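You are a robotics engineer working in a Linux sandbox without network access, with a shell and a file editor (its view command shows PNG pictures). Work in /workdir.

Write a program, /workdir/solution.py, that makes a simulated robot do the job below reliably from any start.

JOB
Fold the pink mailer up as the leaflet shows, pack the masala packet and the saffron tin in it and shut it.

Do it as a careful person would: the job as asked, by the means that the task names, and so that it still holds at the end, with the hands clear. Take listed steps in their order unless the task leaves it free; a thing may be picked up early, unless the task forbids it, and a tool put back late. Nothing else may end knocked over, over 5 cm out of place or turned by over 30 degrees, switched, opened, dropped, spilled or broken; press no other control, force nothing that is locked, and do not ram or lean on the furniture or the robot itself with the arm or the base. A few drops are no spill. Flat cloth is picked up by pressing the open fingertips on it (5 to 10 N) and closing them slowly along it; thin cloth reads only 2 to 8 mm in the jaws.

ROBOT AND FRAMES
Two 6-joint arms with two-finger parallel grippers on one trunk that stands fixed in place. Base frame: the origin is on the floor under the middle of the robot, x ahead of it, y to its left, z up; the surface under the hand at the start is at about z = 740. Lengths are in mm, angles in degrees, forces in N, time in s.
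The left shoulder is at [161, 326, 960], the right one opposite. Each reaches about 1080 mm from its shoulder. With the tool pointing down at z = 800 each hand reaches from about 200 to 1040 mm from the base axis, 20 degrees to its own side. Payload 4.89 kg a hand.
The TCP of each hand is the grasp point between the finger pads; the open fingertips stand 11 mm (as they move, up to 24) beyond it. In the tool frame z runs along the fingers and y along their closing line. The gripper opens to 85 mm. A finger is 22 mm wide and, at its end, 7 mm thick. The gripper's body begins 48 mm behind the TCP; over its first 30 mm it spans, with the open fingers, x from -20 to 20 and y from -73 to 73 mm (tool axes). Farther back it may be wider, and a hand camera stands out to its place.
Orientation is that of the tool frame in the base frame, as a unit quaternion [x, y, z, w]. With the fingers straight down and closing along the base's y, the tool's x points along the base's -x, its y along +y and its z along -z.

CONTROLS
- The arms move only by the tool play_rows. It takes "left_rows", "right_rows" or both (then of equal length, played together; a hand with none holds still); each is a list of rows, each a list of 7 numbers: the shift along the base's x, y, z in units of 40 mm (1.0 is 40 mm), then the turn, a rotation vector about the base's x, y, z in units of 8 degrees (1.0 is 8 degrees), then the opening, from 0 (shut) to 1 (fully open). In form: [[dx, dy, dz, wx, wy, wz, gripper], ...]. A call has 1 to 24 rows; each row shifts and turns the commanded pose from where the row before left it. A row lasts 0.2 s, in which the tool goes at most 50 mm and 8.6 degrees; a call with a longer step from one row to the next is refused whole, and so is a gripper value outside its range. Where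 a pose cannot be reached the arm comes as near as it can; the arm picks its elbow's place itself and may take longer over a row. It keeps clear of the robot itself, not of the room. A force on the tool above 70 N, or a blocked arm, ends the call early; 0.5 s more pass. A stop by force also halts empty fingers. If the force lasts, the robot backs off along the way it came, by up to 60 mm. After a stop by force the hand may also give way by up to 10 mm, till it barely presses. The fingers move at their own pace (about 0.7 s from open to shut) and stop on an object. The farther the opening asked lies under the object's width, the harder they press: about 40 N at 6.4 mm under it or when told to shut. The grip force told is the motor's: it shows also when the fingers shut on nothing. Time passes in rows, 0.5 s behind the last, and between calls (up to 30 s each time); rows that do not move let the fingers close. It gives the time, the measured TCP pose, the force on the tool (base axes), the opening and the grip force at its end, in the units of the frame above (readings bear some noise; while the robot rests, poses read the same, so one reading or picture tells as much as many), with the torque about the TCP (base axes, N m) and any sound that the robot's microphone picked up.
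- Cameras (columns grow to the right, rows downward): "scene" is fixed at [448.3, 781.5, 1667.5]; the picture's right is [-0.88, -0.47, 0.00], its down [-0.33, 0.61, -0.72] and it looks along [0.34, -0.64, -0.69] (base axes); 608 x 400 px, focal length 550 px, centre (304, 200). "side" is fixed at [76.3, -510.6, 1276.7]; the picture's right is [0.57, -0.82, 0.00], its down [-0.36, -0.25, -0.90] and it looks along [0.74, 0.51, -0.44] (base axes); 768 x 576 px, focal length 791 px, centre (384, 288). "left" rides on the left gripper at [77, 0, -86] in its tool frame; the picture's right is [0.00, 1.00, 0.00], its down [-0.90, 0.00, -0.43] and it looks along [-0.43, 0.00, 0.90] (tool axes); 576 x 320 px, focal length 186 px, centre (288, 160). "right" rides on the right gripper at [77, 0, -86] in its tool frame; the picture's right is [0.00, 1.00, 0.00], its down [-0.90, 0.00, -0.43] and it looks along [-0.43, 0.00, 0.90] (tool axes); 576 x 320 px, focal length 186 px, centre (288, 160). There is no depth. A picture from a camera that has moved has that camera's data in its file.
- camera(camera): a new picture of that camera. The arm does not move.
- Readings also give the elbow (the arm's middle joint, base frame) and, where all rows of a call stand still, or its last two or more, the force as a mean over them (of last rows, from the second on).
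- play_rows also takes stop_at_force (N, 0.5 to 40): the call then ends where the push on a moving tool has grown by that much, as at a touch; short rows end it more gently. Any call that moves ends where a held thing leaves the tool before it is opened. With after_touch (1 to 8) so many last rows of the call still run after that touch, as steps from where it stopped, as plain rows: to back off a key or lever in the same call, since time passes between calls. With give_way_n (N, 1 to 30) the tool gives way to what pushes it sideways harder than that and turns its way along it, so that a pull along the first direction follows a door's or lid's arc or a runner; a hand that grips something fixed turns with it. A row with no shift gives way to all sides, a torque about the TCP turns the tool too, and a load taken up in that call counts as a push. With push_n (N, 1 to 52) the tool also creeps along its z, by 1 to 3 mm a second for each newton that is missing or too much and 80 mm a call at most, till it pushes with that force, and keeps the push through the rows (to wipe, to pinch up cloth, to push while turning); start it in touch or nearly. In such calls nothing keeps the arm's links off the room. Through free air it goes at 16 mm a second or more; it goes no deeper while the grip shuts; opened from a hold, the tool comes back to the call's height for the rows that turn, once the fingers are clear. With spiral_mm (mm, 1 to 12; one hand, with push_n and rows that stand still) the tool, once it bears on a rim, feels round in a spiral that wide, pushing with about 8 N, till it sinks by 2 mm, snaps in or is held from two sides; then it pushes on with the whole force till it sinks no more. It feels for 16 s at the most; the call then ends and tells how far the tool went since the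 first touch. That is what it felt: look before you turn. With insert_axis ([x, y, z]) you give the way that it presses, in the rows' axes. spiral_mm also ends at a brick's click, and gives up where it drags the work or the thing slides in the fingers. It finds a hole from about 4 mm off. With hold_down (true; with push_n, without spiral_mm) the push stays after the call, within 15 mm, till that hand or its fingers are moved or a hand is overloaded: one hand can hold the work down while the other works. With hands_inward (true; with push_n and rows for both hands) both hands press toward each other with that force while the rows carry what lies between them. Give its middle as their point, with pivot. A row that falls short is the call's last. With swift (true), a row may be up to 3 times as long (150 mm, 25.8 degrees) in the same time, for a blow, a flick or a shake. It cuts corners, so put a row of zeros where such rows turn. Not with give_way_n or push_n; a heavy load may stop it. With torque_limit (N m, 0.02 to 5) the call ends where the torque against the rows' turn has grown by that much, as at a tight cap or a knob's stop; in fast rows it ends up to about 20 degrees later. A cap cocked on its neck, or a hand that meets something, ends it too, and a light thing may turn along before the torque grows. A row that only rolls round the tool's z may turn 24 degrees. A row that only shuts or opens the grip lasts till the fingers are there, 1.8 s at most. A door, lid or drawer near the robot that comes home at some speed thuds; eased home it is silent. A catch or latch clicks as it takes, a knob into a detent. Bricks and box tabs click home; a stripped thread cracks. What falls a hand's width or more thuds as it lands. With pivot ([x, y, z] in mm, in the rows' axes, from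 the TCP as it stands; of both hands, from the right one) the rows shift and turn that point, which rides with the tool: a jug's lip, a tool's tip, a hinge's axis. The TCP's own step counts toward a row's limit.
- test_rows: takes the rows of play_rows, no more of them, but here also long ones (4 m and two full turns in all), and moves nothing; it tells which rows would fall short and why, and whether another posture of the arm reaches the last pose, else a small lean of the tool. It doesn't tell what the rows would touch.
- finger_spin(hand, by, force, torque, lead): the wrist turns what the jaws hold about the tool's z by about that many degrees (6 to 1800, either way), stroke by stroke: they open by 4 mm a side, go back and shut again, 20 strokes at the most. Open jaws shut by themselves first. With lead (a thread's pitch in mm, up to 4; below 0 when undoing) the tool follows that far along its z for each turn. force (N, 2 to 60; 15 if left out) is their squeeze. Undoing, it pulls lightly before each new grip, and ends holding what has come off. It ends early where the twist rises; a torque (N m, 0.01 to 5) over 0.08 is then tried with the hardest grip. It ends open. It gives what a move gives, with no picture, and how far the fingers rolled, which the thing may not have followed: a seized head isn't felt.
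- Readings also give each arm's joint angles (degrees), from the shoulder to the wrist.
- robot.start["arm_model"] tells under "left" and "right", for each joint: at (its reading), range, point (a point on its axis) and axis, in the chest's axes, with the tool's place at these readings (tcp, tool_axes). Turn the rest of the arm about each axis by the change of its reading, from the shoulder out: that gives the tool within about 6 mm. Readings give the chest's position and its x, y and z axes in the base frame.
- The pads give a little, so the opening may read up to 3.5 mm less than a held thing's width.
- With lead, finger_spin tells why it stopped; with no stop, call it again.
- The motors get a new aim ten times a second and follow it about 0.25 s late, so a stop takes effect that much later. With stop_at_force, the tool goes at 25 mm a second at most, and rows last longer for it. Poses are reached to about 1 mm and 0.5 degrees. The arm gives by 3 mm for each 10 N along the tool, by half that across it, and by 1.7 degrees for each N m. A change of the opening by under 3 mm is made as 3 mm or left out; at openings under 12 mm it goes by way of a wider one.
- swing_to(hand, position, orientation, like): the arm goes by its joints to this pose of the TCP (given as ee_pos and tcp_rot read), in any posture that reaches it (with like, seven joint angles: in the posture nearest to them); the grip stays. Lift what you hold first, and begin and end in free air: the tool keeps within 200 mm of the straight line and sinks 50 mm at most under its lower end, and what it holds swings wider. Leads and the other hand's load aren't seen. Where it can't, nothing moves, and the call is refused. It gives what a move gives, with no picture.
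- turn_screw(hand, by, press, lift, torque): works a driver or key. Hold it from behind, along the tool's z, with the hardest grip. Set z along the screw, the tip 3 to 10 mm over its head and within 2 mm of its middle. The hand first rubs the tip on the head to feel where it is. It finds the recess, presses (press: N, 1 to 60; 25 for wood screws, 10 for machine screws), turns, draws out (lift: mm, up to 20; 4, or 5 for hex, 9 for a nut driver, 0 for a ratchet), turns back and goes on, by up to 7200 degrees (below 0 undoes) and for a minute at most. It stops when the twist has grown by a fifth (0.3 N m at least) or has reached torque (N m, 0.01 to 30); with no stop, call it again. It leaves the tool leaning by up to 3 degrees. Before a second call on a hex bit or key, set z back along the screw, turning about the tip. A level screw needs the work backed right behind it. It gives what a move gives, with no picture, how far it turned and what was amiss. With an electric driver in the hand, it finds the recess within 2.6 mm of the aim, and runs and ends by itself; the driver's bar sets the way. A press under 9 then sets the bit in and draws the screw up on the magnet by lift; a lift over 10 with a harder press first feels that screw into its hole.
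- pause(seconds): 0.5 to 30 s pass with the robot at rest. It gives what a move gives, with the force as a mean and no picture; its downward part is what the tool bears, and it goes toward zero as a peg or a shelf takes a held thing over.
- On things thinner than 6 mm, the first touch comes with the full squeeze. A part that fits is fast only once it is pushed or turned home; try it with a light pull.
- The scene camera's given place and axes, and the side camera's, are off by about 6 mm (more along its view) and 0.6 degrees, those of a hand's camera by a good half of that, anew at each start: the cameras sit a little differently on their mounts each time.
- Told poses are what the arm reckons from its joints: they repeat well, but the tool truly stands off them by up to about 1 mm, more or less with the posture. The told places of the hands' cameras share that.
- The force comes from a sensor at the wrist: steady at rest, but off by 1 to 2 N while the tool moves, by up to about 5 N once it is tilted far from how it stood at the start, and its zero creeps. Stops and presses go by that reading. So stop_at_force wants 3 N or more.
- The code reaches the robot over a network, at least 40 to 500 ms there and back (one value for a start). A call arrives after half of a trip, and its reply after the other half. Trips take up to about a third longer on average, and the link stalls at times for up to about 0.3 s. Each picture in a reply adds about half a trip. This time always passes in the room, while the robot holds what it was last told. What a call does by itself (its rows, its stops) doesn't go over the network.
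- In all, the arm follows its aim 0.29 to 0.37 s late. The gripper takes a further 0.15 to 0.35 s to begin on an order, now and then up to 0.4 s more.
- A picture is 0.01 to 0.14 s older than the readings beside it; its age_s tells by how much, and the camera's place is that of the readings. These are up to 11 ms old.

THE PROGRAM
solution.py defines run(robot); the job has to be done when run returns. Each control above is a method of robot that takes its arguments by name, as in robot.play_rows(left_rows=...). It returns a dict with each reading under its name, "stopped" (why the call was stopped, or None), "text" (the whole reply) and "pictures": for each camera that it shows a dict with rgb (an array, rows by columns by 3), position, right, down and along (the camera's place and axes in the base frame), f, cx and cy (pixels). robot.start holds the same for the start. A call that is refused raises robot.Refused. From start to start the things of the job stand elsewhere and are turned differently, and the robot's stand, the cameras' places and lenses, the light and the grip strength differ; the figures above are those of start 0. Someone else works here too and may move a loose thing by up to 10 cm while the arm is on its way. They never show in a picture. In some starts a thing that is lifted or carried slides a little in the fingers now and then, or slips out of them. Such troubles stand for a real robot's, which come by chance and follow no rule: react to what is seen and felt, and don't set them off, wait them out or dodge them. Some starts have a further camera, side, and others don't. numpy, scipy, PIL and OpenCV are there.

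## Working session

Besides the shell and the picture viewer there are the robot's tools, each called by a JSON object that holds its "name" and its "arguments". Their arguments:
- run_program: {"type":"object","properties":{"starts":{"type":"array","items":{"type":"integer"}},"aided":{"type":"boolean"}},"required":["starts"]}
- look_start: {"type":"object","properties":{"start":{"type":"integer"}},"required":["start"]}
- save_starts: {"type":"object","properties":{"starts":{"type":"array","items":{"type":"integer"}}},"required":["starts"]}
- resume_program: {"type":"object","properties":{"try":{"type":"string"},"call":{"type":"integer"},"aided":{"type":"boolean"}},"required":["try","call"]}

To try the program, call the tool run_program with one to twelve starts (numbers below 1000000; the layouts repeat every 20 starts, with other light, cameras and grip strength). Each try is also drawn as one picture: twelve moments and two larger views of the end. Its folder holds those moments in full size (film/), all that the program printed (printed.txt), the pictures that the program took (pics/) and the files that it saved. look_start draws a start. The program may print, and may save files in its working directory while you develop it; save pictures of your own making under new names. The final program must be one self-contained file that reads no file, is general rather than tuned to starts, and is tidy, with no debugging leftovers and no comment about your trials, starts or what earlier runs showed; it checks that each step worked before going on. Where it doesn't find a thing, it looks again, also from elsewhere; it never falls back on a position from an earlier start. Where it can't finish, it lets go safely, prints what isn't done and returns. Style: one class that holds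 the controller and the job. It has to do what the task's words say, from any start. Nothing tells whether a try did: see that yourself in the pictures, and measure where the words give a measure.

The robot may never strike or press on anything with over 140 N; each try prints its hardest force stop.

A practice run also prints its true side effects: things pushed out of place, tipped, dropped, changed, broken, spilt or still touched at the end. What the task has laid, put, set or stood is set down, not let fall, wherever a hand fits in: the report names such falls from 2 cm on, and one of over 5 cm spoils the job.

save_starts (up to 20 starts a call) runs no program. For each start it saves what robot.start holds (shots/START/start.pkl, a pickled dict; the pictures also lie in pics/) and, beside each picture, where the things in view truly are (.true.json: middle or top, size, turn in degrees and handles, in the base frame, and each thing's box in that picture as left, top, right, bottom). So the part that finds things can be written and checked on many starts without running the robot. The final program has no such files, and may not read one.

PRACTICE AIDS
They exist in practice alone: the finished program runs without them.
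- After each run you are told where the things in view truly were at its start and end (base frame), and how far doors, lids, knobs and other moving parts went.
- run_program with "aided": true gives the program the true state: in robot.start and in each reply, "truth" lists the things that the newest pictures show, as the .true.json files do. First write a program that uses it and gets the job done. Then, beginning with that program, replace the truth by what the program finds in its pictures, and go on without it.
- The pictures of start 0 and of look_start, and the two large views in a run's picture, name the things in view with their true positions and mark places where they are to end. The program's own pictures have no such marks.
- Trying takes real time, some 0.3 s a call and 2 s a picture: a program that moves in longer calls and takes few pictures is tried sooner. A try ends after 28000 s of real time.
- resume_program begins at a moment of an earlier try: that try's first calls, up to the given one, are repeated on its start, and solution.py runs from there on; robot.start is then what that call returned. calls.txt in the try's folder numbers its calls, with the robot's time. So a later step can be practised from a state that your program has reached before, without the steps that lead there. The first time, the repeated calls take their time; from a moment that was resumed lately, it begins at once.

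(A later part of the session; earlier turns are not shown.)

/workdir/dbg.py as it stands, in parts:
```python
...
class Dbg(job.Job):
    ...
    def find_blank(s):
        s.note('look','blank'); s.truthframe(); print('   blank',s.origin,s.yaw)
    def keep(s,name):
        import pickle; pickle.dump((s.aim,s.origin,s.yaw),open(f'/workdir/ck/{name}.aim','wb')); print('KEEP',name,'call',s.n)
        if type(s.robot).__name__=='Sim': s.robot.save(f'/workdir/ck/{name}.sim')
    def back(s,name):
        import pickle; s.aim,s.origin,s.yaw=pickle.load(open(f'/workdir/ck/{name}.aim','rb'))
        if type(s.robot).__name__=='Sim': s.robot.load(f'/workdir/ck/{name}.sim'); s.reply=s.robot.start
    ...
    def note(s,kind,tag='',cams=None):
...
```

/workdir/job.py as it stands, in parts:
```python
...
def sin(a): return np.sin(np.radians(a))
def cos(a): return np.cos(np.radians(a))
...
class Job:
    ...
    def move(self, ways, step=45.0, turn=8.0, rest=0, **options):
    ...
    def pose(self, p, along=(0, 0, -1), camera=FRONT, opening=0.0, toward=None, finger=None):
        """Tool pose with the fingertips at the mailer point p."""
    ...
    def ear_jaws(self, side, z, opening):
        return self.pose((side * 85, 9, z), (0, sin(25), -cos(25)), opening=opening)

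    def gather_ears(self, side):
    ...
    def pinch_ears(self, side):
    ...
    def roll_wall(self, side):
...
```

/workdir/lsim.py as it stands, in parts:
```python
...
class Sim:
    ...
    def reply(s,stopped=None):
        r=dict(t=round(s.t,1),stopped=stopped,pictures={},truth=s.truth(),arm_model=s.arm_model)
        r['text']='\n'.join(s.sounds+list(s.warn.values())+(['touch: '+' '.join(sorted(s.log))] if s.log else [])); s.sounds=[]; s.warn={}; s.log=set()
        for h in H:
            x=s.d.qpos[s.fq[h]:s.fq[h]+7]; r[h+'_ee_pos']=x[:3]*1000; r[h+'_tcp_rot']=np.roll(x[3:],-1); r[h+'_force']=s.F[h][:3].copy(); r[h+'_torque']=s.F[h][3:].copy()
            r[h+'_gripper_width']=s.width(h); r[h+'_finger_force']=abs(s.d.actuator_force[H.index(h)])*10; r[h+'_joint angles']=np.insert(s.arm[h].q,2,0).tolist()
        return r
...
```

```bash
cd /workdir && cat lsim.py && cat t2.py && cat sheet.py && cat util.py && ls runs/014_start4/pics | head -80
```

```text
import numpy as np, mujoco, cv2, pickle, os
from scipy.spatial.transform import Rotation as Rot
from scipy.spatial import ConvexHull
from kin import Arm
H=('left','right')
def panels():
    P={'base':(None,None,None,[(-88,-54),(88,-54),(88,54),(-88,54)],0),
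       'front wall':('base',(0,-54),(-1,0),[(-85,-54),(85,-54),(85,-118),(-85,-118)],170),
       'back wall':('base',(0,54),(1,0),[(-85,54),(85,54),(85,119),(-85,119)],170),
       'lid':('back wall',(0,119),(1,0),[(-77,119),(77,119),(77,223.6),(-77,223.6)],154),
       'tuck flap':('lid',(0,223.6),(1,0),[(-73,223.6),(73,223.6),(73,265),(68,277),(56,281.6),(-56,281.6),(-68,277),(-73,265)],146)}
    for n,s in(('left',-1),('right',1)):
        m=lambda L:[(s*a,b) for a,b in L]
        P[n+' front ear']=('front wall',(s*85,-87),(0,-s),m([(85,-57),(133,-57),(133,-96),(100,-112),(85,-115)]),60)
        P[n+' back ear']=('back wall',(s*85,87),(0,-s),m([(85,57),(133,57),(133,96),(100,112),(85,115)]),60)
        P[n+' outer wall']=('base',(s*88.2,0),(0,-s),m([(88.2,-54),(153.2,-54),(153.2,54),(88.2,54)]),108)
        P[n+' wall top']=(n+' outer wall',(s*153.2,0),(0,-s),m([(153.2,-52),(160.1,-52),(160.1,52),(153.2,52)]),104)
        P[n+' inner wall']=(n+' wall top',(s*160.1,0),(0,-s),m([(160.1,-51.5),(222,-49),(222,49),(160.1,51.5)]),103)
        P[n+' lid wing']=('lid',(s*77,170),(0,-s),m([(77,121),(90,123),(104,131),(120,147),(133,167),(133,196),(77,218)]),97)
    return P
def f(a): return ' '.join(f'{x/1000:.6f}' for x in np.ravel(a))
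def prism(poly,x0,x1): return [(x,a,b) for a,b in poly for x in(x0,x1)]
def cyl(r,z0,z1,n=12): return [(r*np.cos(t),r*np.sin(t),z) for t in np.arange(n)*2*np.pi/n for z in(z0,z1)]
def box(x0,x1,y0,y1,z0,z1): return [(x,y,z) for x in(x0,x1) for y in(y0,y1) for z in(z0,z1)]
class Refused(Exception): pass
class Sim:
    Refused=Refused
    def __init__(s,c=(640,0),yaw=-90,edge=615,mu=0.45,mup=0.7,muc=0.4,angles=None,items=None,k=1.0):
        s.meshes=[]; s.P=panels(); s.edge=edge; s.k=k
        def mesh(name,pts,col,extra=''):
            s.meshes.append((name,np.array(pts,float),col)); return f'<geom name="{name}" type="mesh" mesh="{name}" {extra}/>'
        def body(n):
            par,piv,ax,poly,L=s.P[n]; o=np.array([*piv,0] if par else [0,0,0.])
            po=np.array([*s.P[par][1],0] if par and s.P[par][1] else [0,0,0.])
            g=mesh(n,[(a-o[0],b-o[1],z) for a,b in poly for z in(-1.5,1.5)],(190,170,240),f'density="150" friction="{muc}"')
            j=f'<joint name="{n}" axis="{ax[0]} {ax[1]} 0" range="-60 {100 if "wall top" in n else 178}" armature="4e-5" damping="{L*6e-5}"/>' if par else '<freejoint name="mailer"/>'
            pos=f(o-po) if par else f([c[0],c[1],741.5]); e='' if par else f'euler="0 0 {yaw}"'
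            return f'<body name="{n}" pos="{pos}" {e}>{j}{g}'+''.join(body(k) for k in s.P if s.P[k][0]==n)+'</body>'
        X=body('base'); eq='';act='';ex=''
        for n in H: ex+=f'<exclude body1="{n} inner wall" body2="{n} outer wall"/>'
        ex=''
        for i,h in enumerate(H):
            a=f'contype="{2<<i}" conaffinity="{1|(4>>i)}" priority="1" friction="{mup}" mass="0.01"'; G=(70,70,70) if i else (110,90,60)
            b=mesh(h+':body',cyl(37.5,-150,-93),G,a)+mesh(h+':palm',prism([(-42,-95),(42,-95),(42,-80),(20,-50),(-20,-50),(-42,-80)],-15,15),G,a)
            b+=mesh(h+':cam',box(65,97,-14,14,-112,-82),G,a)+mesh(h+':stalk',[(37,y,z) for y in(-5,5) for z in(-126,-116)]+[(70,y,z) for y in(-5,5) for z in(-110,-100)],G,a)+mesh(h+':box',box(-53,-32,-20,20,-118,-82),G,a)+mesh(h+':wrist',cyl(40,-290,-150),(170,170,170),a)
            for sg in(1,-1):
                m=lambda L:[(sg*p,q) for p,q in L]; t=f'{h}:{"P" if sg>0 else "N"}'
                J=lambda n:f'<joint name="{t}{n}" axis="{sg} 0 0" armature="0.001" damping="0.02"/>'
                b+=f'<body pos="{f([0,sg*13.2,-77.5])}">{J("1")}'+mesh(t+'link',prism(m([(-5,4),(4,-5),(42,40),(33,49)]),-19.5,19.5),G,a)
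                b+=f'<body pos="{f([0,sg*37,44])}">{J("2")}'+mesh(t+'pad',prism(m([(-7.5,7),(0,7),(0,44.5),(-7.5,44.5)]),-11,11),(150,150,150),a)
                b+=mesh(t+'fol',prism(m([(-5,-3),(-5,5),(20,-12),(24,-6)]),-13.5,13.5)+prism(m([(-1,39),(5,39)]),-7.5,7.5),G,a)+'</body></body>'
                b+=f'<body pos="{f([0,sg*30.6,-83.5])}">{J("3")}<inertial pos="0 0 0" mass="0.01" diaginertia="1e-5 1e-5 1e-5"/><body pos="{f([0,sg*31.5,-4.1])}">{J("4")}'+mesh(t+'coup',prism(m([(-6,-5),(6,-6),(12,52),(0,52)]),-14,14),G,a)+'</body></body>'
                eq+=f'<joint joint1="{t}2" joint2="{t}1" polycoef="0 -1 0 0 0" solimp="0.99 0.999 0.001"/><joint joint1="{t}3" joint2="{t}1"/><joint joint1="{t}4" joint2="{t}1" polycoef="0 0.025 0 0 0"/>'
            eq+=f'<joint joint1="{h}:N1" joint2="{h}:P1" solimp="0.99 0.999 0.001"/>'
            act+=f'<position joint="{h}:P1" kp="70" kv="1" forcerange="-4 4"/>'
            X+=f'<body name="{h}" gravcomp="1"><freejoint name="{h}"/><inertial pos="0 0 0" mass="2" diaginertia="0.01 0.01 0.01"/>{b}</body>'
        X+=mesh('table',box(edge,edge+700,-700,700,715,740),(110,170,210),f'friction="{mu}" priority="1"').replace('type="mesh" mesh="table"',f'type="box" size="0.35 0.7 0.0125" pos="{f([edge+350,0,727.5])}"')
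        items=items or [(850,380,20),(850,-380,0)]
        X+=f'<body name="masala packet" pos="{f([*items[0][:2],749.5])}" euler="0 0 {items[0][2]}"><freejoint name="masala packet"/>'+mesh('packet',box(-44,44,-25,25,-9.5,9.5),(30,60,200),'mass="0.055" friction="0.4"')+'</body>'
        X+=f'<body name="saffron tin" pos="{f([*items[1][:2],749.5])}"><freejoint name="saffron tin"/>'+mesh('tin',cyl(25,-9.5,9.5,24),(130,30,100),'mass="0.02" friction="0.4"')+'</body>'
        A=''.join(f'<mesh name="{n}" vertex="{f(p)}"/>' for n,p,_ in s.meshes)
        s.m=mujoco.MjModel.from_xml_string(f'<mujoco><option timestep="0.001" cone="elliptic" impratio="50" integrator="implicitfast"/><default><geom solref="0.003 1" solimp="0.97 0.995 0.001"/><equality solref="0.003 1"/></default><asset>{A}</asset><worldbody>{X}</worldbody><contact>{ex}</contact><equality>{eq}</equality><actuator>{act}</actuator></mujoco>')
        s.d=mujoco.MjData(s.m); m=s.m
        s.names=[n for n in s.P if n!='base']; s.jid=np.array([m.joint(n).id for n in s.names]); s.qa=m.jnt_qposadr[s.jid]
        s.L=np.array([s.P[n][4] for n in s.names])*k; s.mx=np.zeros(len(s.names)); s.lock=np.zeros(len(s.names),bool)
        st=pickle.load(open('/workdir/shots/4/start.pkl','rb')); s.arm={h:Arm(st['arm_model'][h]) for h in H}
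        s.cmd={h:[np.array([560,330*(1-2*i),1040.]),Rot.from_quat([0,1,0,0]),85.] for i,h in enumerate(H)}; s.w={h:85. for h in H}
        s.bid={h:m.body(h).id for h in H}; s.fq={h:m.joint(h).qposadr[0] for h in H}; s.fv={h:m.joint(h).dofadr[0] for h in H}
        for h in H:
            s.d.qpos[s.fq[h]:s.fq[h]+7]=[*s.cmd[h][0]/1000,0,0,1,0]; s.arm[h].q=s.arm[h].ik(s.cmd[h][0],s.cmd[h][1].as_matrix())[0]
        for n,(mx,now) in (angles or {}).items(): i=s.names.index(n); s.mx[i]=mx; s.d.qpos[s.qa[i]]=np.radians(now)
        s.F={h:np.zeros(6) for h in H}; s.t=0; s.film=[]; s.log=set(); s.sounds=[]; s.warn={}; s.arm_model=st['arm_model']
        s.hull=[(m.geom(n).bodyid[0],p/1000,ConvexHull(p),col) for n,p,col in s.meshes]
        s.run({},0.2); s.start=s.reply()
    def creases(s):
        th=np.degrees(s.d.qpos[s.qa]); s.mx=np.maximum(s.mx,th); mx=np.maximum(s.mx,11)
        up=np.interp(mx,[11,14,31,57,135,180],[0.7,3,13,28,70,96]); b=0.06*mx; rest=up-b; M=np.interp(mx,[11,20,40],[1.3e-3,1.25e-3,0.94e-3])*s.L
        k=M/np.radians(mx-rest+b); s.tf=np.clip(getattr(s,'tf',th),th-b/8,th+b/8); rest=(rest+8*s.tf)/9; k=k*9
        for n in H:
            i,j,l=[s.names.index(n+x) for x in(' outer wall',' wall top',' inner wall')]
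            if not s.lock[l] and th[j]+th[l]>176 and abs(th[i]-90)<5: s.lock[[i,j,l]]=True; s.sounds.append('click')
        rest[s.lock]=90; k[s.lock]=8
        s.m.jnt_stiffness[s.jid]=k; s.m.qpos_spring[s.qa]=np.radians(rest)
    def run(s,new,T):
        n=int(round(T/0.004)); old={h:list(s.cmd[h]) for h in H}; d=s.d
        for h in new: s.cmd[h]=new[h]
        Q={h:(np.roll(old[h][1].as_quat(),1),np.roll(s.cmd[h][1].as_quat(),1)) for h in H}; e=np.zeros(3); Rm=np.zeros(9)
        for i in range(n):
            a=(i+1)/n
            for k,h in enumerate(H):
                p=(old[h][0]*(1-a)+s.cmd[h][0]*a)/1000; q0,q1=Q[h]; q=q0*(1-a)+q1*a*np.sign(q0@q1); q/=np.linalg.norm(q)
                x=d.qpos[s.fq[h]:s.fq[h]+7]; v=d.qvel[s.fv[h]:s.fv[h]+6]; mujoco.mju_subQuat(e,q,x[3:]); mujoco.mju_quat2Mat(Rm,x[3:]); R=Rm.reshape(3,3)
                dp=p-x[:3]; z=R[:,2]; Fs=2400*dp-630*z*(z@dp); vc=(s.cmd[h][0]-old[h][0])/1000/T
                d.xfrc_applied[s.bid[h],:3]=Fs+110*(vc-v[:3])+[0,0,9.81*0.1]; d.xfrc_applied[s.bid[h],3:]=R@(34*e-1.0*v[3:])
                s.F[h]=0.9*s.F[h]+0.1*np.r_[-(Fs+110*(vc-v[:3])),-R@(34*e)]
                s.w[h]+=np.clip(s.cmd[h][2]-s.w[h],-0.5,0.5); d.ctrl[k]=np.arcsin(37/57.5)-np.arcsin((s.w[h]/2-5.7)/57.5)
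            s.creases(); mujoco.mj_step(s.m,d,2); s.creases(); mujoco.mj_step(s.m,d,2)
            if i%5==0:
                for g1,g2 in set(zip(d.contact.geom1,d.contact.geom2)):
                    a_,b_=s.m.geom(g1).name,s.m.geom(g2).name
                    if ':' in b_: a_,b_=b_,a_
                    if ':' in a_: s.log.add(a_[0].upper()+a_[a_.index(':'):]+'>'+(b_ if ':' in b_ or ' ' not in b_ else ''.join(w[0] for w in b_.split()).upper()))
        s.t+=T
    def width(s,h): return max(0,2*(5.7+57.5*np.sin(np.arcsin(37/57.5)-s.d.qpos[s.m.joint(h+':P1').qposadr[0]])))
    def angles(s): return dict(zip(s.names,np.degrees(s.d.qpos[s.qa])))
    def truth(s):
        out=[]
        for n,b in(('pink mailer','base'),('masala packet',)*2,('saffron tin',)*2):
            b=s.d.body(b); R=b.xmat.reshape(3,3); out.append(dict(name=n,centre=np.round(b.xpos*1000,1).tolist(),yaw=round(np.degrees(np.arctan2(R[1,0],R[0,0])),1),tilt=round(np.degrees(np.arccos(min(1,R[2,2]))))))
        return out+[dict(name='pink mailer '+n,now=a) for n,a in s.angles().items()]
    def reply(s,stopped=None):
        r=dict(t=round(s.t,1),stopped=stopped,pictures={},truth=s.truth(),arm_model=s.arm_model)
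        r['text']='\n'.join(s.sounds+list(s.warn.values())+(['touch: '+' '.join(sorted(s.log))] if s.log else [])); s.sounds=[]; s.warn={}; s.log=set()
        for h in H:
            x=s.d.qpos[s.fq[h]:s.fq[h]+7]; r[h+'_ee_pos']=x[:3]*1000; r[h+'_tcp_rot']=np.roll(x[3:],-1); r[h+'_force']=s.F[h][:3].copy(); r[h+'_torque']=s.F[h][3:].copy()
            r[h+'_gripper_width']=s.width(h); r[h+'_finger_force']=abs(s.d.actuator_force[H.index(h)])*10; r[h+'_joint angles']=np.insert(s.arm[h].q,2,0).tolist()
        return r
    def check(s,new):
        for h in new:
            a=s.arm[h]; q,e=a.ik(new[h][0],new[h][1].as_matrix())
            if e>1: s.warn[h+'ik']=f'!!{h} UNREACH e={e:.0f} q={q.round()}'
            elif np.abs(q-a.q).max()>25: s.warn[h+'j']=f'!{h} fast joint {np.abs(q-a.q).max():.0f} q={q.round()}'
            elif q[2]<20: s.warn[h+'r']=f'!{h} elbow {q[2]:.0f}'
            a.q=q
        C={h:[(n,np.linspace(a,b,8),r) for n,a,b,r in s.arm[h].caps()] for h in H}
        for n,A,r in C['left']:
            for k,B,q in C['right']:
                g=np.linalg.norm(A[:,None]-B,axis=2).min()-r-q
                if g<15: s.warn['arms']=f'!!arms {n}-{k} gap {g:.0f}'
        for h in H:
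            for n,A,r in C[h]:
                g=np.hypot(np.maximum(0,s.edge-A[:,0]),np.maximum(0,A[:,2]-740)).min()-r
                if g<15: s.warn[h+'t']=f'!!{h} {n}-table gap {g:.0f}'
    def play_rows(s,left_rows=None,right_rows=None,stop_at_force=None,push_n=None,hold_down=False,**kw):
        rows={h:r for h,r in zip(H,(left_rows,right_rows)) if r is not None}; F0={h:s.F[h][:3].copy() for h in H}; stopped=None
        for i in range(len(next(iter(rows.values())))):
            R={h:np.array(rows[h][i],float) for h in rows}
            assert all(np.linalg.norm(r[:3])*40<=50.01 and np.linalg.norm(r[3:6])*8<=8.61 and 0<=r[6]<=1 for r in R.values()) and i<24
            L=max(np.linalg.norm(r[:3])*40 for r in R.values()); k=max(1,int(np.ceil(L/0.5))) if stop_at_force else 1
            for j in range(k):
                new={h:[s.cmd[h][0]+r[:3]*40/k,Rot.from_rotvec(np.radians(r[3:6]*8/k))*s.cmd[h][1],r[6]*85] for h,r in R.items()}
                still=all(not r[:6].any() for r in R.values()); T=max(0.2/k,0.02)
                if still: T=max(T,max(abs(new[h][2]-s.w[h]) for h in R)/125+0.05)
                s.run(new,T)
                if stop_at_force and any(np.linalg.norm(s.F[h][:3]-F0[h])>stop_at_force for h in rows):
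                    stopped='touch'
                    for h in rows: s.cmd[h][0]=s.d.qpos[s.fq[h]:s.fq[h]+3]*1000 if np.linalg.norm(F0[h])<2 else s.cmd[h][0]
                    break
            s.check(new)
            if max(np.linalg.norm(s.F[h][:3]) for h in H)>70: stopped='force over 70'
            if stopped: break
        s.run({},0.3); return s.reply(stopped)
    def pause(s,seconds): s.run({},min(seconds,1)); return s.reply()
    def camera(s,camera):
        s.snap(); return s.reply()
    def snap(s,tag=''): s.film.append((tag,s.d.xpos.copy(),s.d.xmat.copy(),{h:s.arm[h].caps() for h in H}))
    def draw(s,fr,az=-150,el=30,W=400,span=520,c=None):
        tag,xp,xm,caps=fr; c=np.array(c if c is not None else xp[s.m.body('base').id]*1000+[20,0,60]); Hh=W*3//4
        e=np.array([np.cos(np.radians(az))*np.cos(np.radians(el)),np.sin(np.radians(az))*np.cos(np.radians(el)),np.sin(np.radians(el))])
        r=np.cross([0,0,1],e); r/=np.linalg.norm(r); dn=np.cross(r,e); k=W/span
        im=np.full((Hh,W,3),245,np.uint8); Z=np.full((Hh,W),-1e9); ys,xs=np.mgrid[:Hh,:W]
        for b,p,hl,col in s.hull:
            R=xm[b].reshape(3,3); V=(p@R.T+xp[b])*1000-c; S=np.c_[V@r*k+W/2,V@dn*k+Hh/2,V@e]
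            for tri,eq in zip(hl.simplices,hl.equations):
                n=R@eq[:3]
                if n@e<0.02: continue
                t=S[tri]; x0,y0=np.maximum(np.floor(t[:,:2].min(0)).astype(int),0); x1,y1=np.minimum(np.ceil(t[:,:2].max(0)).astype(int)+1,[W,Hh])
                if x1<=x0 or y1<=y0: continue
                mk=np.zeros((y1-y0,x1-x0),np.uint8); cv2.fillConvexPoly(mk,np.round((t[:,:2]-[x0,y0])*16).astype(np.int32),1,shift=4)
                z=np.clip(t[0,2]-((xs[y0:y1,x0:x1]-t[0,0])*(n@r)+(ys[y0:y1,x0:x1]-t[0,1])*(n@dn))/k/(n@e),t[:,2].min(),t[:,2].max())
                ok=(mk>0)&(z>Z[y0:y1,x0:x1]); Z[y0:y1,x0:x1][ok]=z[ok]; im[y0:y1,x0:x1][ok]=np.array(col)*(0.68+0.32*(n@[-0.5,0.3,0.81]))
        cv2.putText(im,tag,(3,14),0,0.5,(0,0,200),1); return im
    def sheet(s,path='/workdir/v/l.png',cols=4,sel=None,views=((-150,30),),**k):
        ims=[s.draw(fr,az,el,**k) for fr in (s.film if sel is None else s.film[sel]) for az,el in views]
        while len(ims)%cols: ims.append(ims[0]*0)
        cv2.imwrite(path,np.vstack([np.hstack(ims[i:i+cols]) for i in range(0,len(ims),cols)]))
    def save(s,path): pickle.dump(dict(qpos=s.d.qpos.copy(),mx=s.mx,tf=s.tf,lock=s.lock,cmd=s.cmd,w=s.w,q={h:s.arm[h].q for h in H}),open(path,'wb'))
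    def load(s,path):
        z=pickle.load(open(path,'rb')); s.d.qpos[:]=z['qpos']; s.d.qvel[:]=0; s.mx,s.tf,s.lock,s.cmd,s.w=z['mx'],z['tf'],z['lock'],z['cmd'],z['w']
        for h in H: s.arm[h].q=z['q'][h]
        s.run({},0.2); s.start=s.reply()
from dbg import *
import lsim,time
s=lsim.Sim(c=(640,0),edge=620); d=Dbg(s); d.quiet=True; d.truthframe(); t0=time.time()
d.raise_back(); d.fold_back(); d.fold_front(); d.fold_ears(1); d.raise_flap(1); d.swap_holder(1); d.fold_ears(-1); d.raise_flap(-1); d.keep('l_ears')
d.gather_ears(-1); d.pinch_ears(1); d.keep('l_pinch'); d.roll_wall(-1); d.move({'right':d.ear_jaws(1,26,24)},rest=2); d.release('right',130); d.roll_wall(1); d.keep('l_rolled')
print(time.time()-t0,s.t); s.sheet(cols=4,sel=slice(-14,-2),views=((165,35),),span=400)
import sys,glob,cv2,numpy as np,os,json
from util import *
# usage: sheet.py run cam [cols] [x y z radius] [first last]
run=sys.argv[1]
d=sorted(glob.glob('/workdir/runs/*'))[-1] if run=='last' else glob.glob(f'/workdir/runs/{run}*')[0]
cams=sys.argv[2].split(','); cols=int(sys.argv[3]) if len(sys.argv)>3 else 4
fs=sorted(f for c in cams for f in glob.glob(f'{d}/pics/*_{c}.png'))
if len(sys.argv)>9: fs=[f for f in fs if int(sys.argv[8])<=int(os.path.basename(f).split('_')[0])<=int(sys.argv[9])]
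W=min(640,1600//cols); H=W*3//4
ims=[]
for f in fs:
    p=loadpic(f); im=p['rgb'][:,:,::-1]
    if len(sys.argv)>7 and ('side' in f or 'scene' in f):
        X=np.array(list(map(float,sys.argv[4:7]))); c=proj(p,X); r=float(sys.argv[7])*p['f']/np.linalg.norm(X-p['position']); k=W/2/r
        im=cv2.warpAffine(im,np.array([[k,0,W/2-k*c[0]],[0,k,H/2-k*c[1]]]),(W,H),flags=cv2.INTER_CUBIC)
    else:
        k=min(W/im.shape[1],H/im.shape[0]); t=cv2.resize(im,None,fx=k,fy=k,interpolation=cv2.INTER_AREA); im=np.zeros((H,W,3),np.uint8); im[:t.shape[0],:t.shape[1]]=t[:H,:W]
    im=im.copy(); cv2.putText(im,os.path.basename(f)[:-4],(3,16),0,0.55,(0,0,255),2); ims.append(im)
while len(ims)%cols: ims.append(ims[0]*0)
cv2.imwrite('/workdir/v/s.png',np.vstack([np.hstack(ims[i:i+cols]) for i in range(0,len(ims),cols)]))
print(d,len(fs))
import pickle,json,glob,numpy as np,cv2
def load(s): return pickle.load(open(f'/workdir/shots/{s}/start.pkl','rb'))
def truth(s):
    th={}
    for f in glob.glob(f'/workdir/shots/{s}/pics/*.true.json'):
        for t in json.load(open(f))['things']: th[t['name']]=t
    return th
def ray(p,u,v):
    d=np.array(p['along'])+np.array(p['right'])*(u-p['cx'])/p['f']+np.array(p['down'])*(v-p['cy'])/p['f']
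    return d
def onz(p,u,v,z):
    d=ray(p,u,v); o=np.array(p['position']); return o+d*(z-o[2])/d[2]
def proj(p,X):
    X=np.asarray(X,float)-np.array(p['position'])
    z=X@np.array(p['along'])
    return np.stack([p['cx']+p['f']*(X@np.array(p['right']))/z,p['cy']+p['f']*(X@np.array(p['down']))/z],-1)
def loadpic(path):
    p=json.load(open(path.replace('.png','.json'))); p['rgb']=cv2.imread(path)[:,:,::-1].copy(); return p
def ortho(p,c,ax,ay,w,h,res):
    xs=(np.arange(w)-w/2)*res; ys=(np.arange(h)-h/2)*res
    X=np.asarray(c)+xs[None,:,None]*np.asarray(ax)+ys[:,None,None]*np.asarray(ay)
    uv=(proj(p,X)-0.5).astype(np.float32)
    return cv2.remap(p['rgb'],uv[...,0],uv[...,1],cv2.INTER_CUBIC)
067_scene.json
067_scene.png
071_scene.json
071_scene.png
075_scene.json
075_scene.png
077_scene.json
077_scene.png
081_scene.json
081_scene.png
083_scene.json
083_scene.png
092_scene.json
092_scene.png
096_scene.json
096_scene.png
098_scene.json
098_scene.png
101_scene.json
101_scene.png
103_scene.json
103_scene.png
106_scene.json
106_scene.png
109_scene.json
109_scene.png
111_scene.json
111_scene.png
113_scene.json
113_scene.png
116_scene.json
116_scene.png
119_scene.json
119_scene.png
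122_scene.json
122_scene.png
124_scene.json
124_scene.png
126_scene.json
126_scene.png
128_scene.json
128_scene.png
130_scene.json
130_scene.png
132_scene.json
132_scene.png
137_scene.json
137_scene.png
139_scene.json
139_scene.png
141_scene.json
141_scene.png
143_scene.json
143_scene.png
145_scene.json
145_scene.png
147_scene.json
147_scene.png
```

```bash
cd /workdir && python3 sheet.py 014 scene 4 690 0 790 170 111 147
```

```text
/workdir/runs/014_start4 16
```

View /workdir/v/s.png

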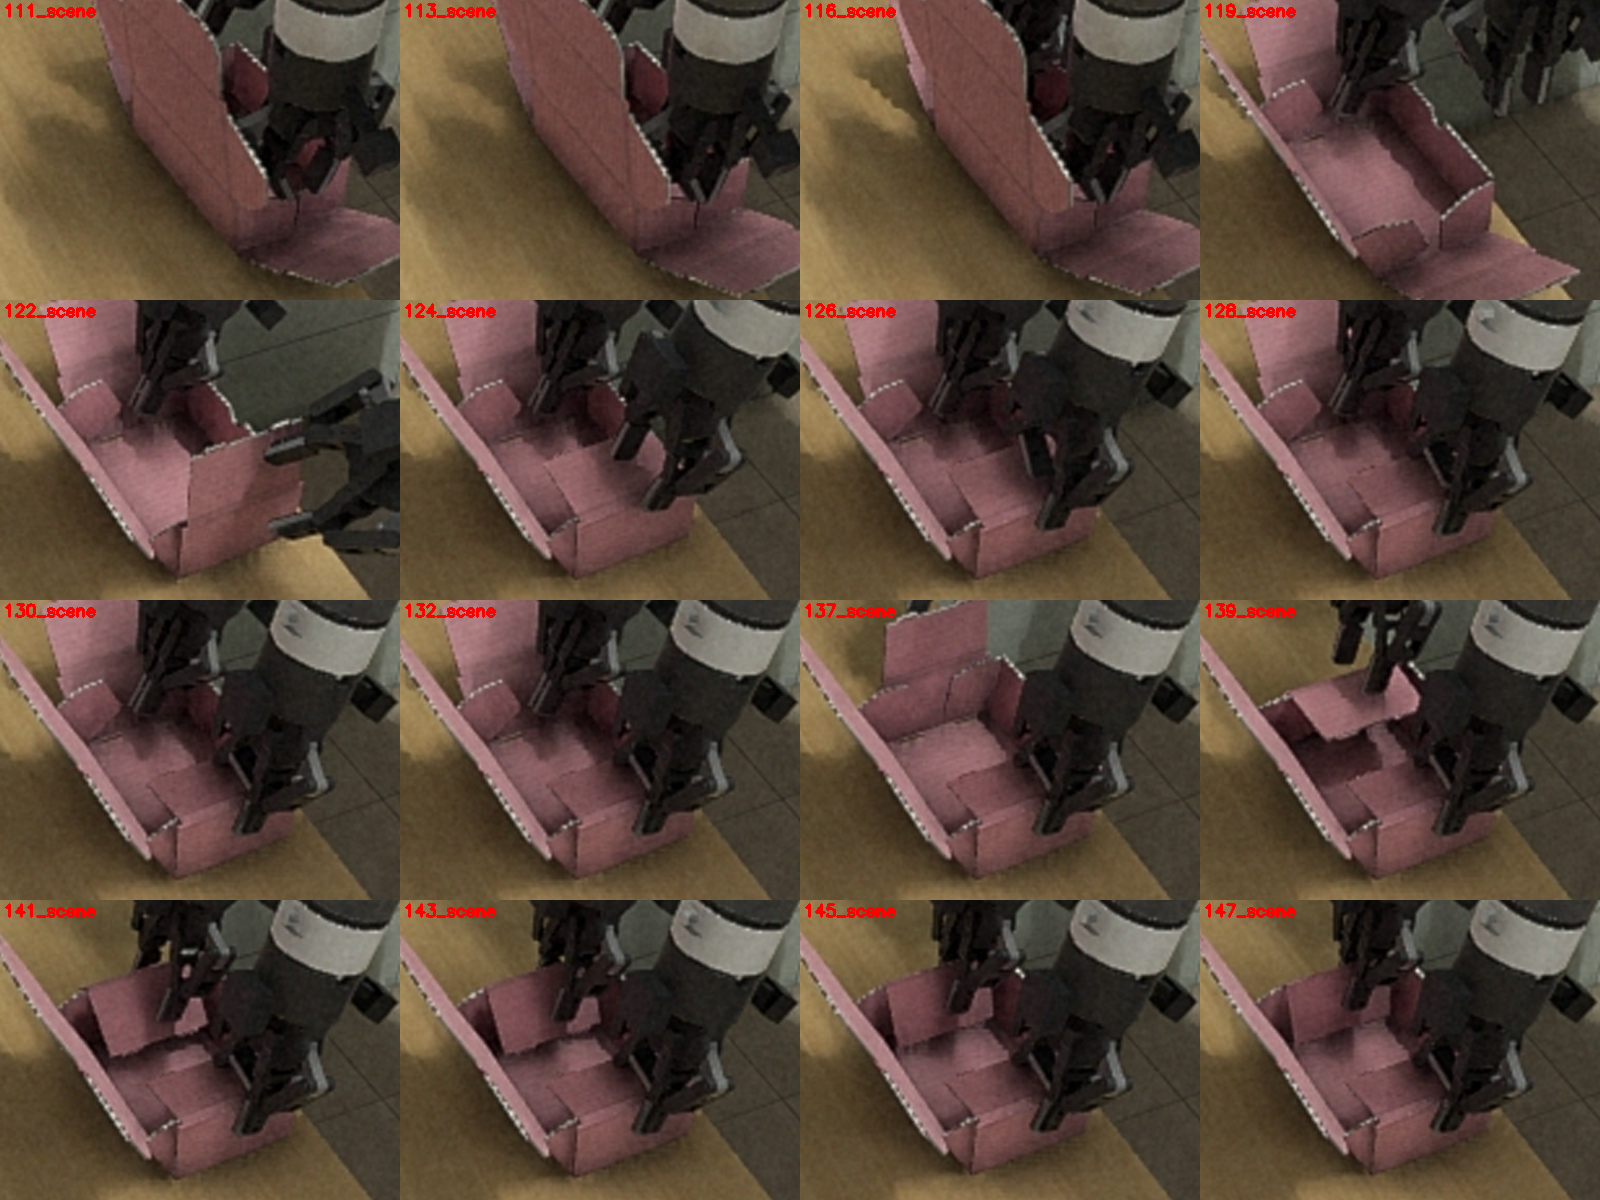

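```bash
cd /workdir && ls runs/014_start4 runs/014_start4/film; tail -5 runs/014_start4/calls.txt | cut -c1-300; python3 sheet.py 014 scene 2 690 -70 790 75 137 143
```

```text
runs/014_start4:
calls.txt
film
film.png
pics
printed.txt
solution.py

runs/014_start4/film:
00_32s.png
01_58s.png
02_85s.png
03_106s.png
04_116s.png
05_135s.png
06_153s.png
07_168s.png
08_184s.png
09_193s.png
10_212s.png
11_219s.png
121 214.2 s camera
122 216.4 s play_rows
123 216.6 s camera
124 218.6 s play_rows
125 218.8 s camera
/workdir/runs/014_start4 4
```

View /workdir/v/s.png

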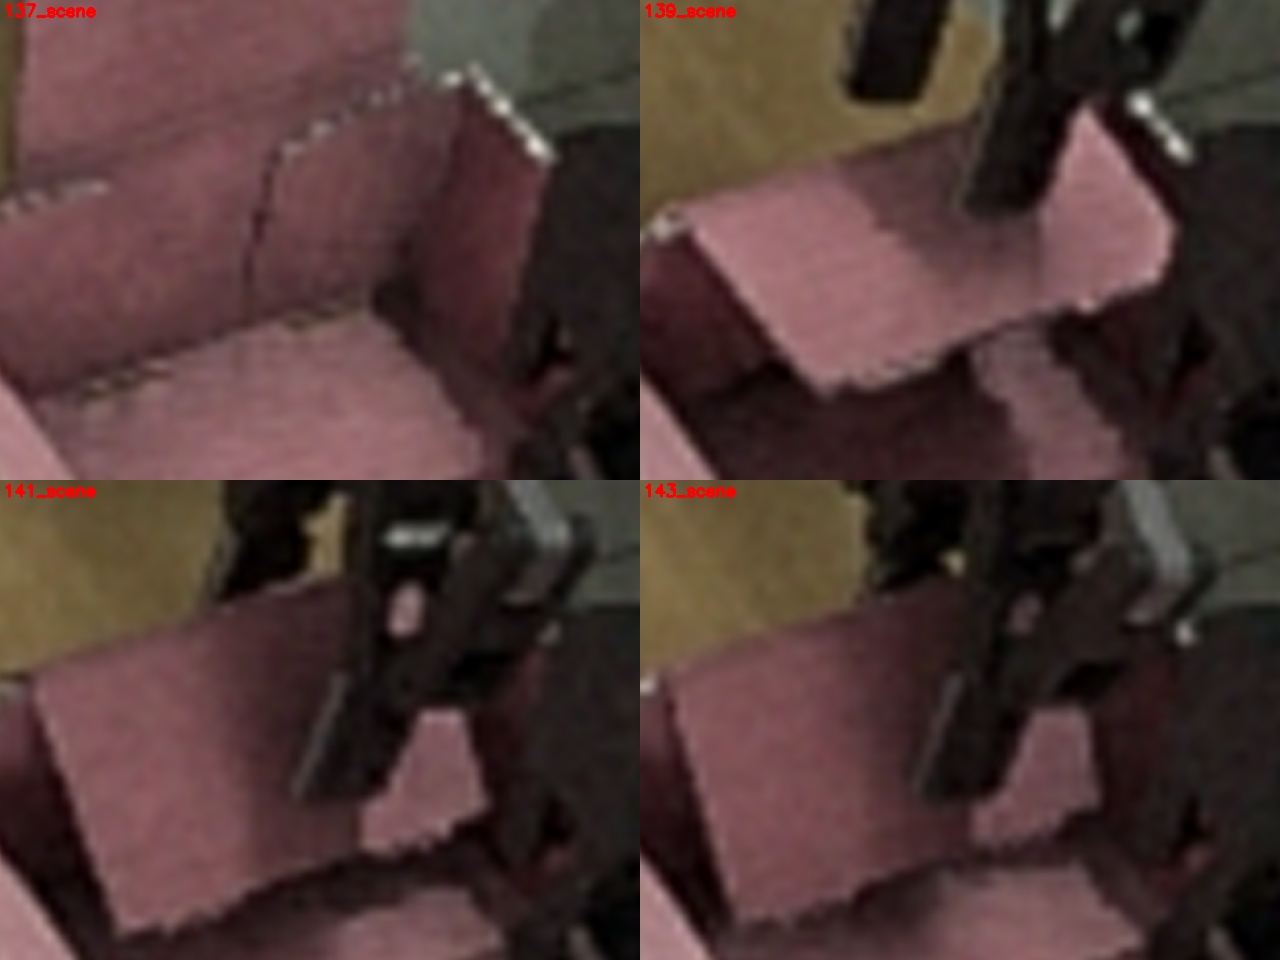

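```bash
cd /workdir && python3 -c "
import cv2
im=cv2.imread('runs/014_start4/film.png'); print(im.shape)
im=cv2.imread('runs/014_start4/film/11_219s.png'); print(im.shape)
"; python3 sheet.py 014 scene 2 690 -70 790 75 145 147
```

```text
(1000, 1280, 3)
(400, 640, 3)
/workdir/runs/014_start4 2
```

View /workdir/runs/014_start4/film.png

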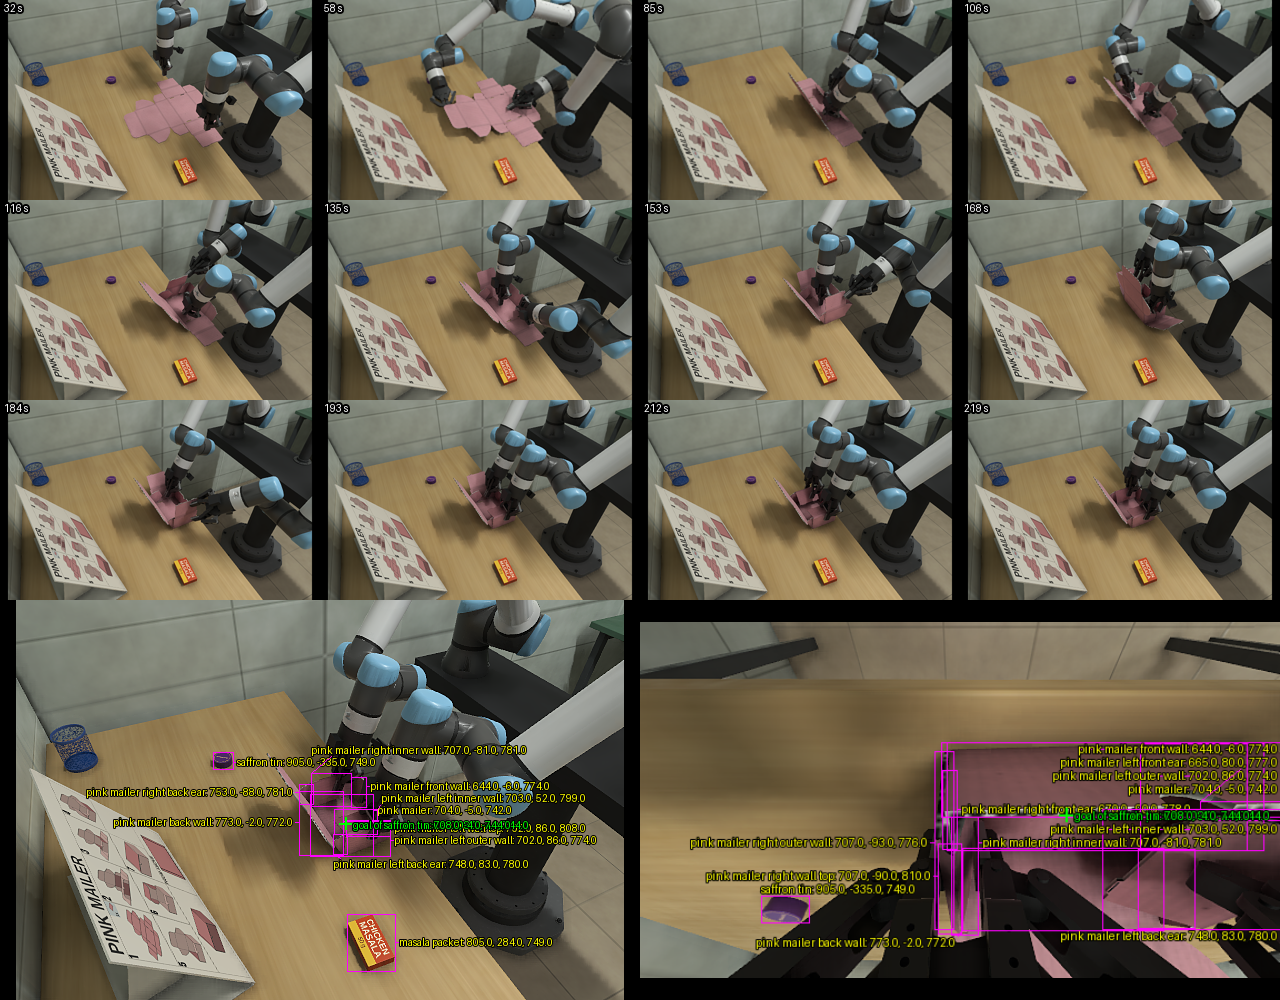

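```bash
cd /workdir
cat > solution.py <<'E'
import sys; sys.path.insert(0,'/workdir')
from dbg import *
def run(robot):
    d=Dbg(robot); d.back('ears'); d.edge=620; d.cams=('scene',); d.n=81
    d.quiet=True
    d.find_blank()
    d.gather_ears(-1)
    d.move({'left':d.pose((-90,0,44),camera=(-1,0,0),opening=34)},rest=2); d.note('look','eased',('scene','right'))
    d.keep('gather')
    d.pinch_ears(1); d.find_blank(); d.keep('pinch'); d.roll_wall(-1); d.keep('roll1')
    print(d.reply['left_finger_force'])
    pinch=lambda z,o: d.pose((-84.8,4,z),(0,sin(18),-cos(18)),opening=o)
    d.move({'left':pinch(30,30)},rest=2); d.note('look','open')
    d.move({'left':pinch(14,30)},rest=2); d.note('look','down')
    d.move({'left':pinch(14,0)},rest=3); d.note('look','pinch low')
    d.move({'left':pinch(14,30)},rest=2); d.note('look','open')
    d.move({'right':d.ear_jaws(1,26,24)},rest=2); d.note('look','R open',('scene','right','left'))
E
```

```text
(no output)
```

{"name": "resume_program", "arguments": {"try": "014_start4", "call": 81, "aided": true}}

```text
start 4: the program ran to its end; ended at 208 s after 46 calls; force stops 0; side effects: none; picture: runs/015_start4/film.png
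truly, at the start (base frame, mm): pink mailer middle [734.0, -31.0, 741.0], turned -73.0 degrees; masala packet middle [805.0, 284.0, 749.0], turned 86.0 degrees; pink mailer inside top [738.0, -30.0, 743.0], turned -73.0 degrees; saffron tin middle [905.0, -335.0, 749.0], turned -39.0 degrees; pink mailer left inner wall middle [679.0, 153.0, 741.0], turned to 0.0 degrees (shut 90.0, open 0.0); pink mailer left wall top middle [689.0, 119.0, 741.0], turned to 0.0 degrees (shut 90.0, open 0.0); pink mailer left outer wall middle [699.0, 85.0, 741.0], turned to -0.0 degrees (shut 90.0, open 0.0); pink mailer left back ear middle [784.0, 97.0, 741.0], turned to 0.0 degrees (shut 90.0, open 0.0); pink mailer left front ear middle [621.0, 48.0, 741.0], turned to -0.0 degrees (shut 90.0, open 0.0); pink mailer left lid wing middle [869.0, 115.0, 741.0], turned to 0.0 degrees (shut 90.0, open 0.0); pink mailer right inner wall middle [789.0, -215.0, 741.0], turned to 0.0 degrees (shut 90.0, open 0.0); pink mailer right front ear middle [684.0, -160.0, 741.0], turned to -0.0 degrees (shut 90.0, open 0.0); pink mailer right wall top middle [779.0, -181.0, 741.0], turned to 0.0 degrees (shut 90.0, open 0.0); pink mailer back wall middle [817.0, -6.0, 741.0], turned to -0.0 degrees (shut 90.0, open 0.0); pink mailer right outer wall middle [769.0, -147.0, 741.0], turned to -0.0 degrees (shut 90.0, open 0.0); pink mailer front wall middle [651.0, -56.0, 741.0], turned to 0.0 degrees (shut 90.0, open 0.0)
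truly, at the end (base frame, mm): pink mailer middle [702.0, 2.0, 741.0], turned -87.0 degrees; masala packet middle [805.0, 284.0, 749.0], turned 86.0 degrees; saffron tin middle [905.0, -335.0, 749.0], turned -39.0 degrees; pink mailer left inner wall middle [697.0, 84.0, 776.0], turned to 103.3 degrees (shut 90.0, open 0.0); pink mailer left outer wall middle [696.0, 91.0, 774.0], turned to 89.7 degrees (shut 90.0, open 0.0); pink mailer left front ear middle [665.0, 85.0, 774.0], turned to 89.5 degrees (shut 90.0, open 0.0); pink mailer left wall top middle [696.0, 87.0, 807.0], turned to 75.9 degrees (shut 90.0, open 0.0); pink mailer right front ear middle [675.0, -86.0, 774.0], turned to 85.2 degrees (shut 90.0, open 0.0); pink mailer right outer wall middle [708.0, -111.0, 762.0], turned to 38.2 degrees (shut 90.0, open 0.0); pink mailer right back ear middle [742.0, -85.0, 775.0], turned to 78.9 degrees (shut 90.0, open 0.0); pink mailer left back ear middle [731.0, 89.0, 776.0], turned to 89.6 degrees (shut 90.0, open 0.0); pink mailer right wall top middle [710.0, -140.0, 784.0], turned to 1.1 degrees (shut 90.0, open 0.0); pink mailer right inner wall middle [712.0, -166.0, 807.0], turned to 1.2 degrees (shut 90.0, open 0.0); pink mailer front wall middle [646.0, -1.0, 774.0], turned to 86.8 degrees (shut 90.0, open 0.0); pink mailer right lid wing middle [778.0, -94.0, 858.0], turned to 0.0 degrees (shut 90.0, open 0.0); pink mailer back wall middle [760.0, 6.0, 774.0], turned to 82.2 degrees (shut 90.0, open 0.0)
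truly, parts that move: pink mailer left inner wall turns from 90 (shut) to 0 (open) degrees: 0 at the start, 0 to 110.2 on the way, 103.3 at the end; pink mailer left wall top turns from 90 (shut) to 0 (open) degrees: 0 at the start, -0.1 to 92.5 on the way, 75.9 at the end; pink mailer left outer wall turns from 90 (shut) to 0 (open) degrees: -0 at the start, -0 to 93.5 on the way, 89.7 at the end; pink mailer left back ear turns from 90 (shut) to 0 (open) degrees: 0 at the start, -0.6 to 155.4 on the way, 89.6 at the end; pink mailer left front ear turns from 90 (shut) to 0 (open) degrees: -0 at the start, -1.3 to 153.4 on the way, 89.5 at the end; pink mailer left lid wing turns from 90 (shut) to 0 (open) degrees: 0 at the start, -0.7 to 0.1 on the way, -0.7 at the end; pink mailer right inner wall turns from 90 (shut) to 0 (open) degrees: 0 at the start, 0 to 5.5 on the way, 1.2 at the end; pink mailer right front ear turns from 90 (shut) to 0 (open) degrees: -0 at the start, -1.3 to 163.7 on the way, 85.2 at the end
4 LOW=32 FW=86  L(-89,2,47.3) F(-0.5,-0.1,6.7) w37.2 R(85,9,21.6) F(-0.1,-0.9,0.3) w2.9 
 #101 [let go] d(-0.4,1.2,2.0) 0.0deg tilt 0 RFE=90 RBE=90 ROW=38 FW=86 BW=84 LFE=83  L(-90,-49,154.0) F(0.1,-0.1,-0.2) w34.3 R(84,10,21.4) F(-0.9,-3.3,10.2) w2.9 
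 #102 [blank] d(-0.4,1.2,2.0) 0.0deg tilt 0 RFE=90 RBE=90 ROW=38 FW=86 BW=84 LFE=83  L(-90,-49,154.0) F(0.1,-0.1,-0.2) w34.3 R(84,10,21.4) F(-0.9,-3.3,10.2) w2.9 
   blank [700.   2. 740.] -86.0
KEEP pinch call 102
 #105 [side up] d(1.0,-0.1,1.0) 0.0deg tilt 0 RFE=90 RBE=90 ROW=38 LIW=3 LWT=4 LOW=86 LFE=89 FW=87 LBE=89  L(-120,-1,101.2) F(-1.6,-2.3,1.5) w50.4 R(85,9,21.1) F(0.2,-1.7,7.6) w2.9 
 #107 [inner 90] d(0.1,1.0,1.0) 0.0deg tilt 0 LWT=79 RFE=90 LIW=10 RBE=90 ROW=38 LOW=90 LFE=90 LBE=90 FW=87  L(-70,2,68.9) F(-0.9,-1.2,1.0) w50.4 R(85,9,21.1) F(0.3,-1.0,7.8) w2.9 
 #109 [inner 130] d(0.1,1.0,1.0) 0.0deg tilt 0 LWT=92 LIW=42 LOW=90 RFE=90 RBE=90 ROW=38 LFE=90 LBE=90 FW=87  L(-75,3,38.4) F(1.3,-1.4,2.2) w50.4 R(85,9,20.9) F(1.0,-1.2,8.2) w2.9 
 #111 [inner 150] d(0.1,2.0,2.0) -1.0deg tilt 0 LWT=92 LIW=59 LOW=90 RFE=90 LFE=90 ROW=38 RBE=90 LBE=90 FW=87  L(-78,5,31.1) F(1.5,-1.4,0.9) w34.8 R(85,9,20.8) F(0.3,-1.4,8.4) w2.9 
 #113 [inner 170] d(-2.9,2.2,2.0) -1.0deg tilt 0 LWT=88 LIW=78 LOW=89 RFE=88 LFE=89 ROW=38 RBE=88 LBE=89 FW=87  L(-84,5,31.1) F(5.4,-0.2,0.4) w19.5 R(83,9,20.8) F(-3.1,-1.3,6.7) w3.1 
 #115 [pinched] d(-0.9,2.1,1.0) -1.0deg tilt 0 LWT=70 LIW=110 LOW=90 RFE=89 LFE=90 ROW=38 RBE=89 LBE=90 FW=87  L(-86,5,31.7) F(-1.7,-3.3,4.9) w9.6 R(84,9,20.8) F(-0.6,0.1,7.0) w2.9 
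KEEP roll1 call 115
23.4
 #117 [open] d(-0.9,2.1,2.0) -1.0deg tilt 0 LWT=74 LIW=105 LOW=90 RFE=89 LFE=90 ROW=38 RBE=89 LBE=90 FW=87  L(-85,5,30.7) F(0.6,-1.4,-0.2) w30.4 R(84,9,20.8) F(-0.7,-0.3,8.0) w2.9 
 #119 [down] d(-0.9,2.1,2.0) -1.0deg tilt 0 LIW=104 LOW=90 LFE=90 LWT=75 RFE=89 ROW=38 RBE=89 LBE=90 FW=87  L(-85,5,14.7) F(0.2,-1.2,-0.2) w30.4 R(84,9,20.7) F(-0.6,-0.8,6.0) w2.9 
 #121 [pinch low] d(0.1,2.0,2.0) 0.0deg tilt 0 LIW=104 LOW=90 LFE=90 LWT=76 RFE=90 ROW=38 RBE=90 LBE=90 FW=87  L(-85,5,14.1) F(-1.3,-1.0,-0.4) w9.1 R(85,9,20.7) F(0.0,-1.0,6.8) w2.9 
 #123 [open] d(0.1,2.0,2.0) -1.0deg tilt 0 LIW=103 LOW=90 LFE=90 LWT=76 RFE=90 ROW=38 RBE=90 LBE=90 FW=87  L(-85,5,14.1) F(0.9,-1.5,-0.6) w29.9 R(85,9,20.6) F(-0.1,-0.9,7.5) w2.9 
 #127 [R open] d(0.1,2.0,1.0) -1.0deg tilt 0 LIW=103 LOW=90 LFE=90 LWT=76 RFE=85 ROW=38 RBE=79 LBE=90 FW=87 BW=82  L(-85,5,14.1) F(0.9,-1.3,-0.4) w29.9 R(85,9,25.7) F(-0.4,-0.6,-0.5) w23.9
```

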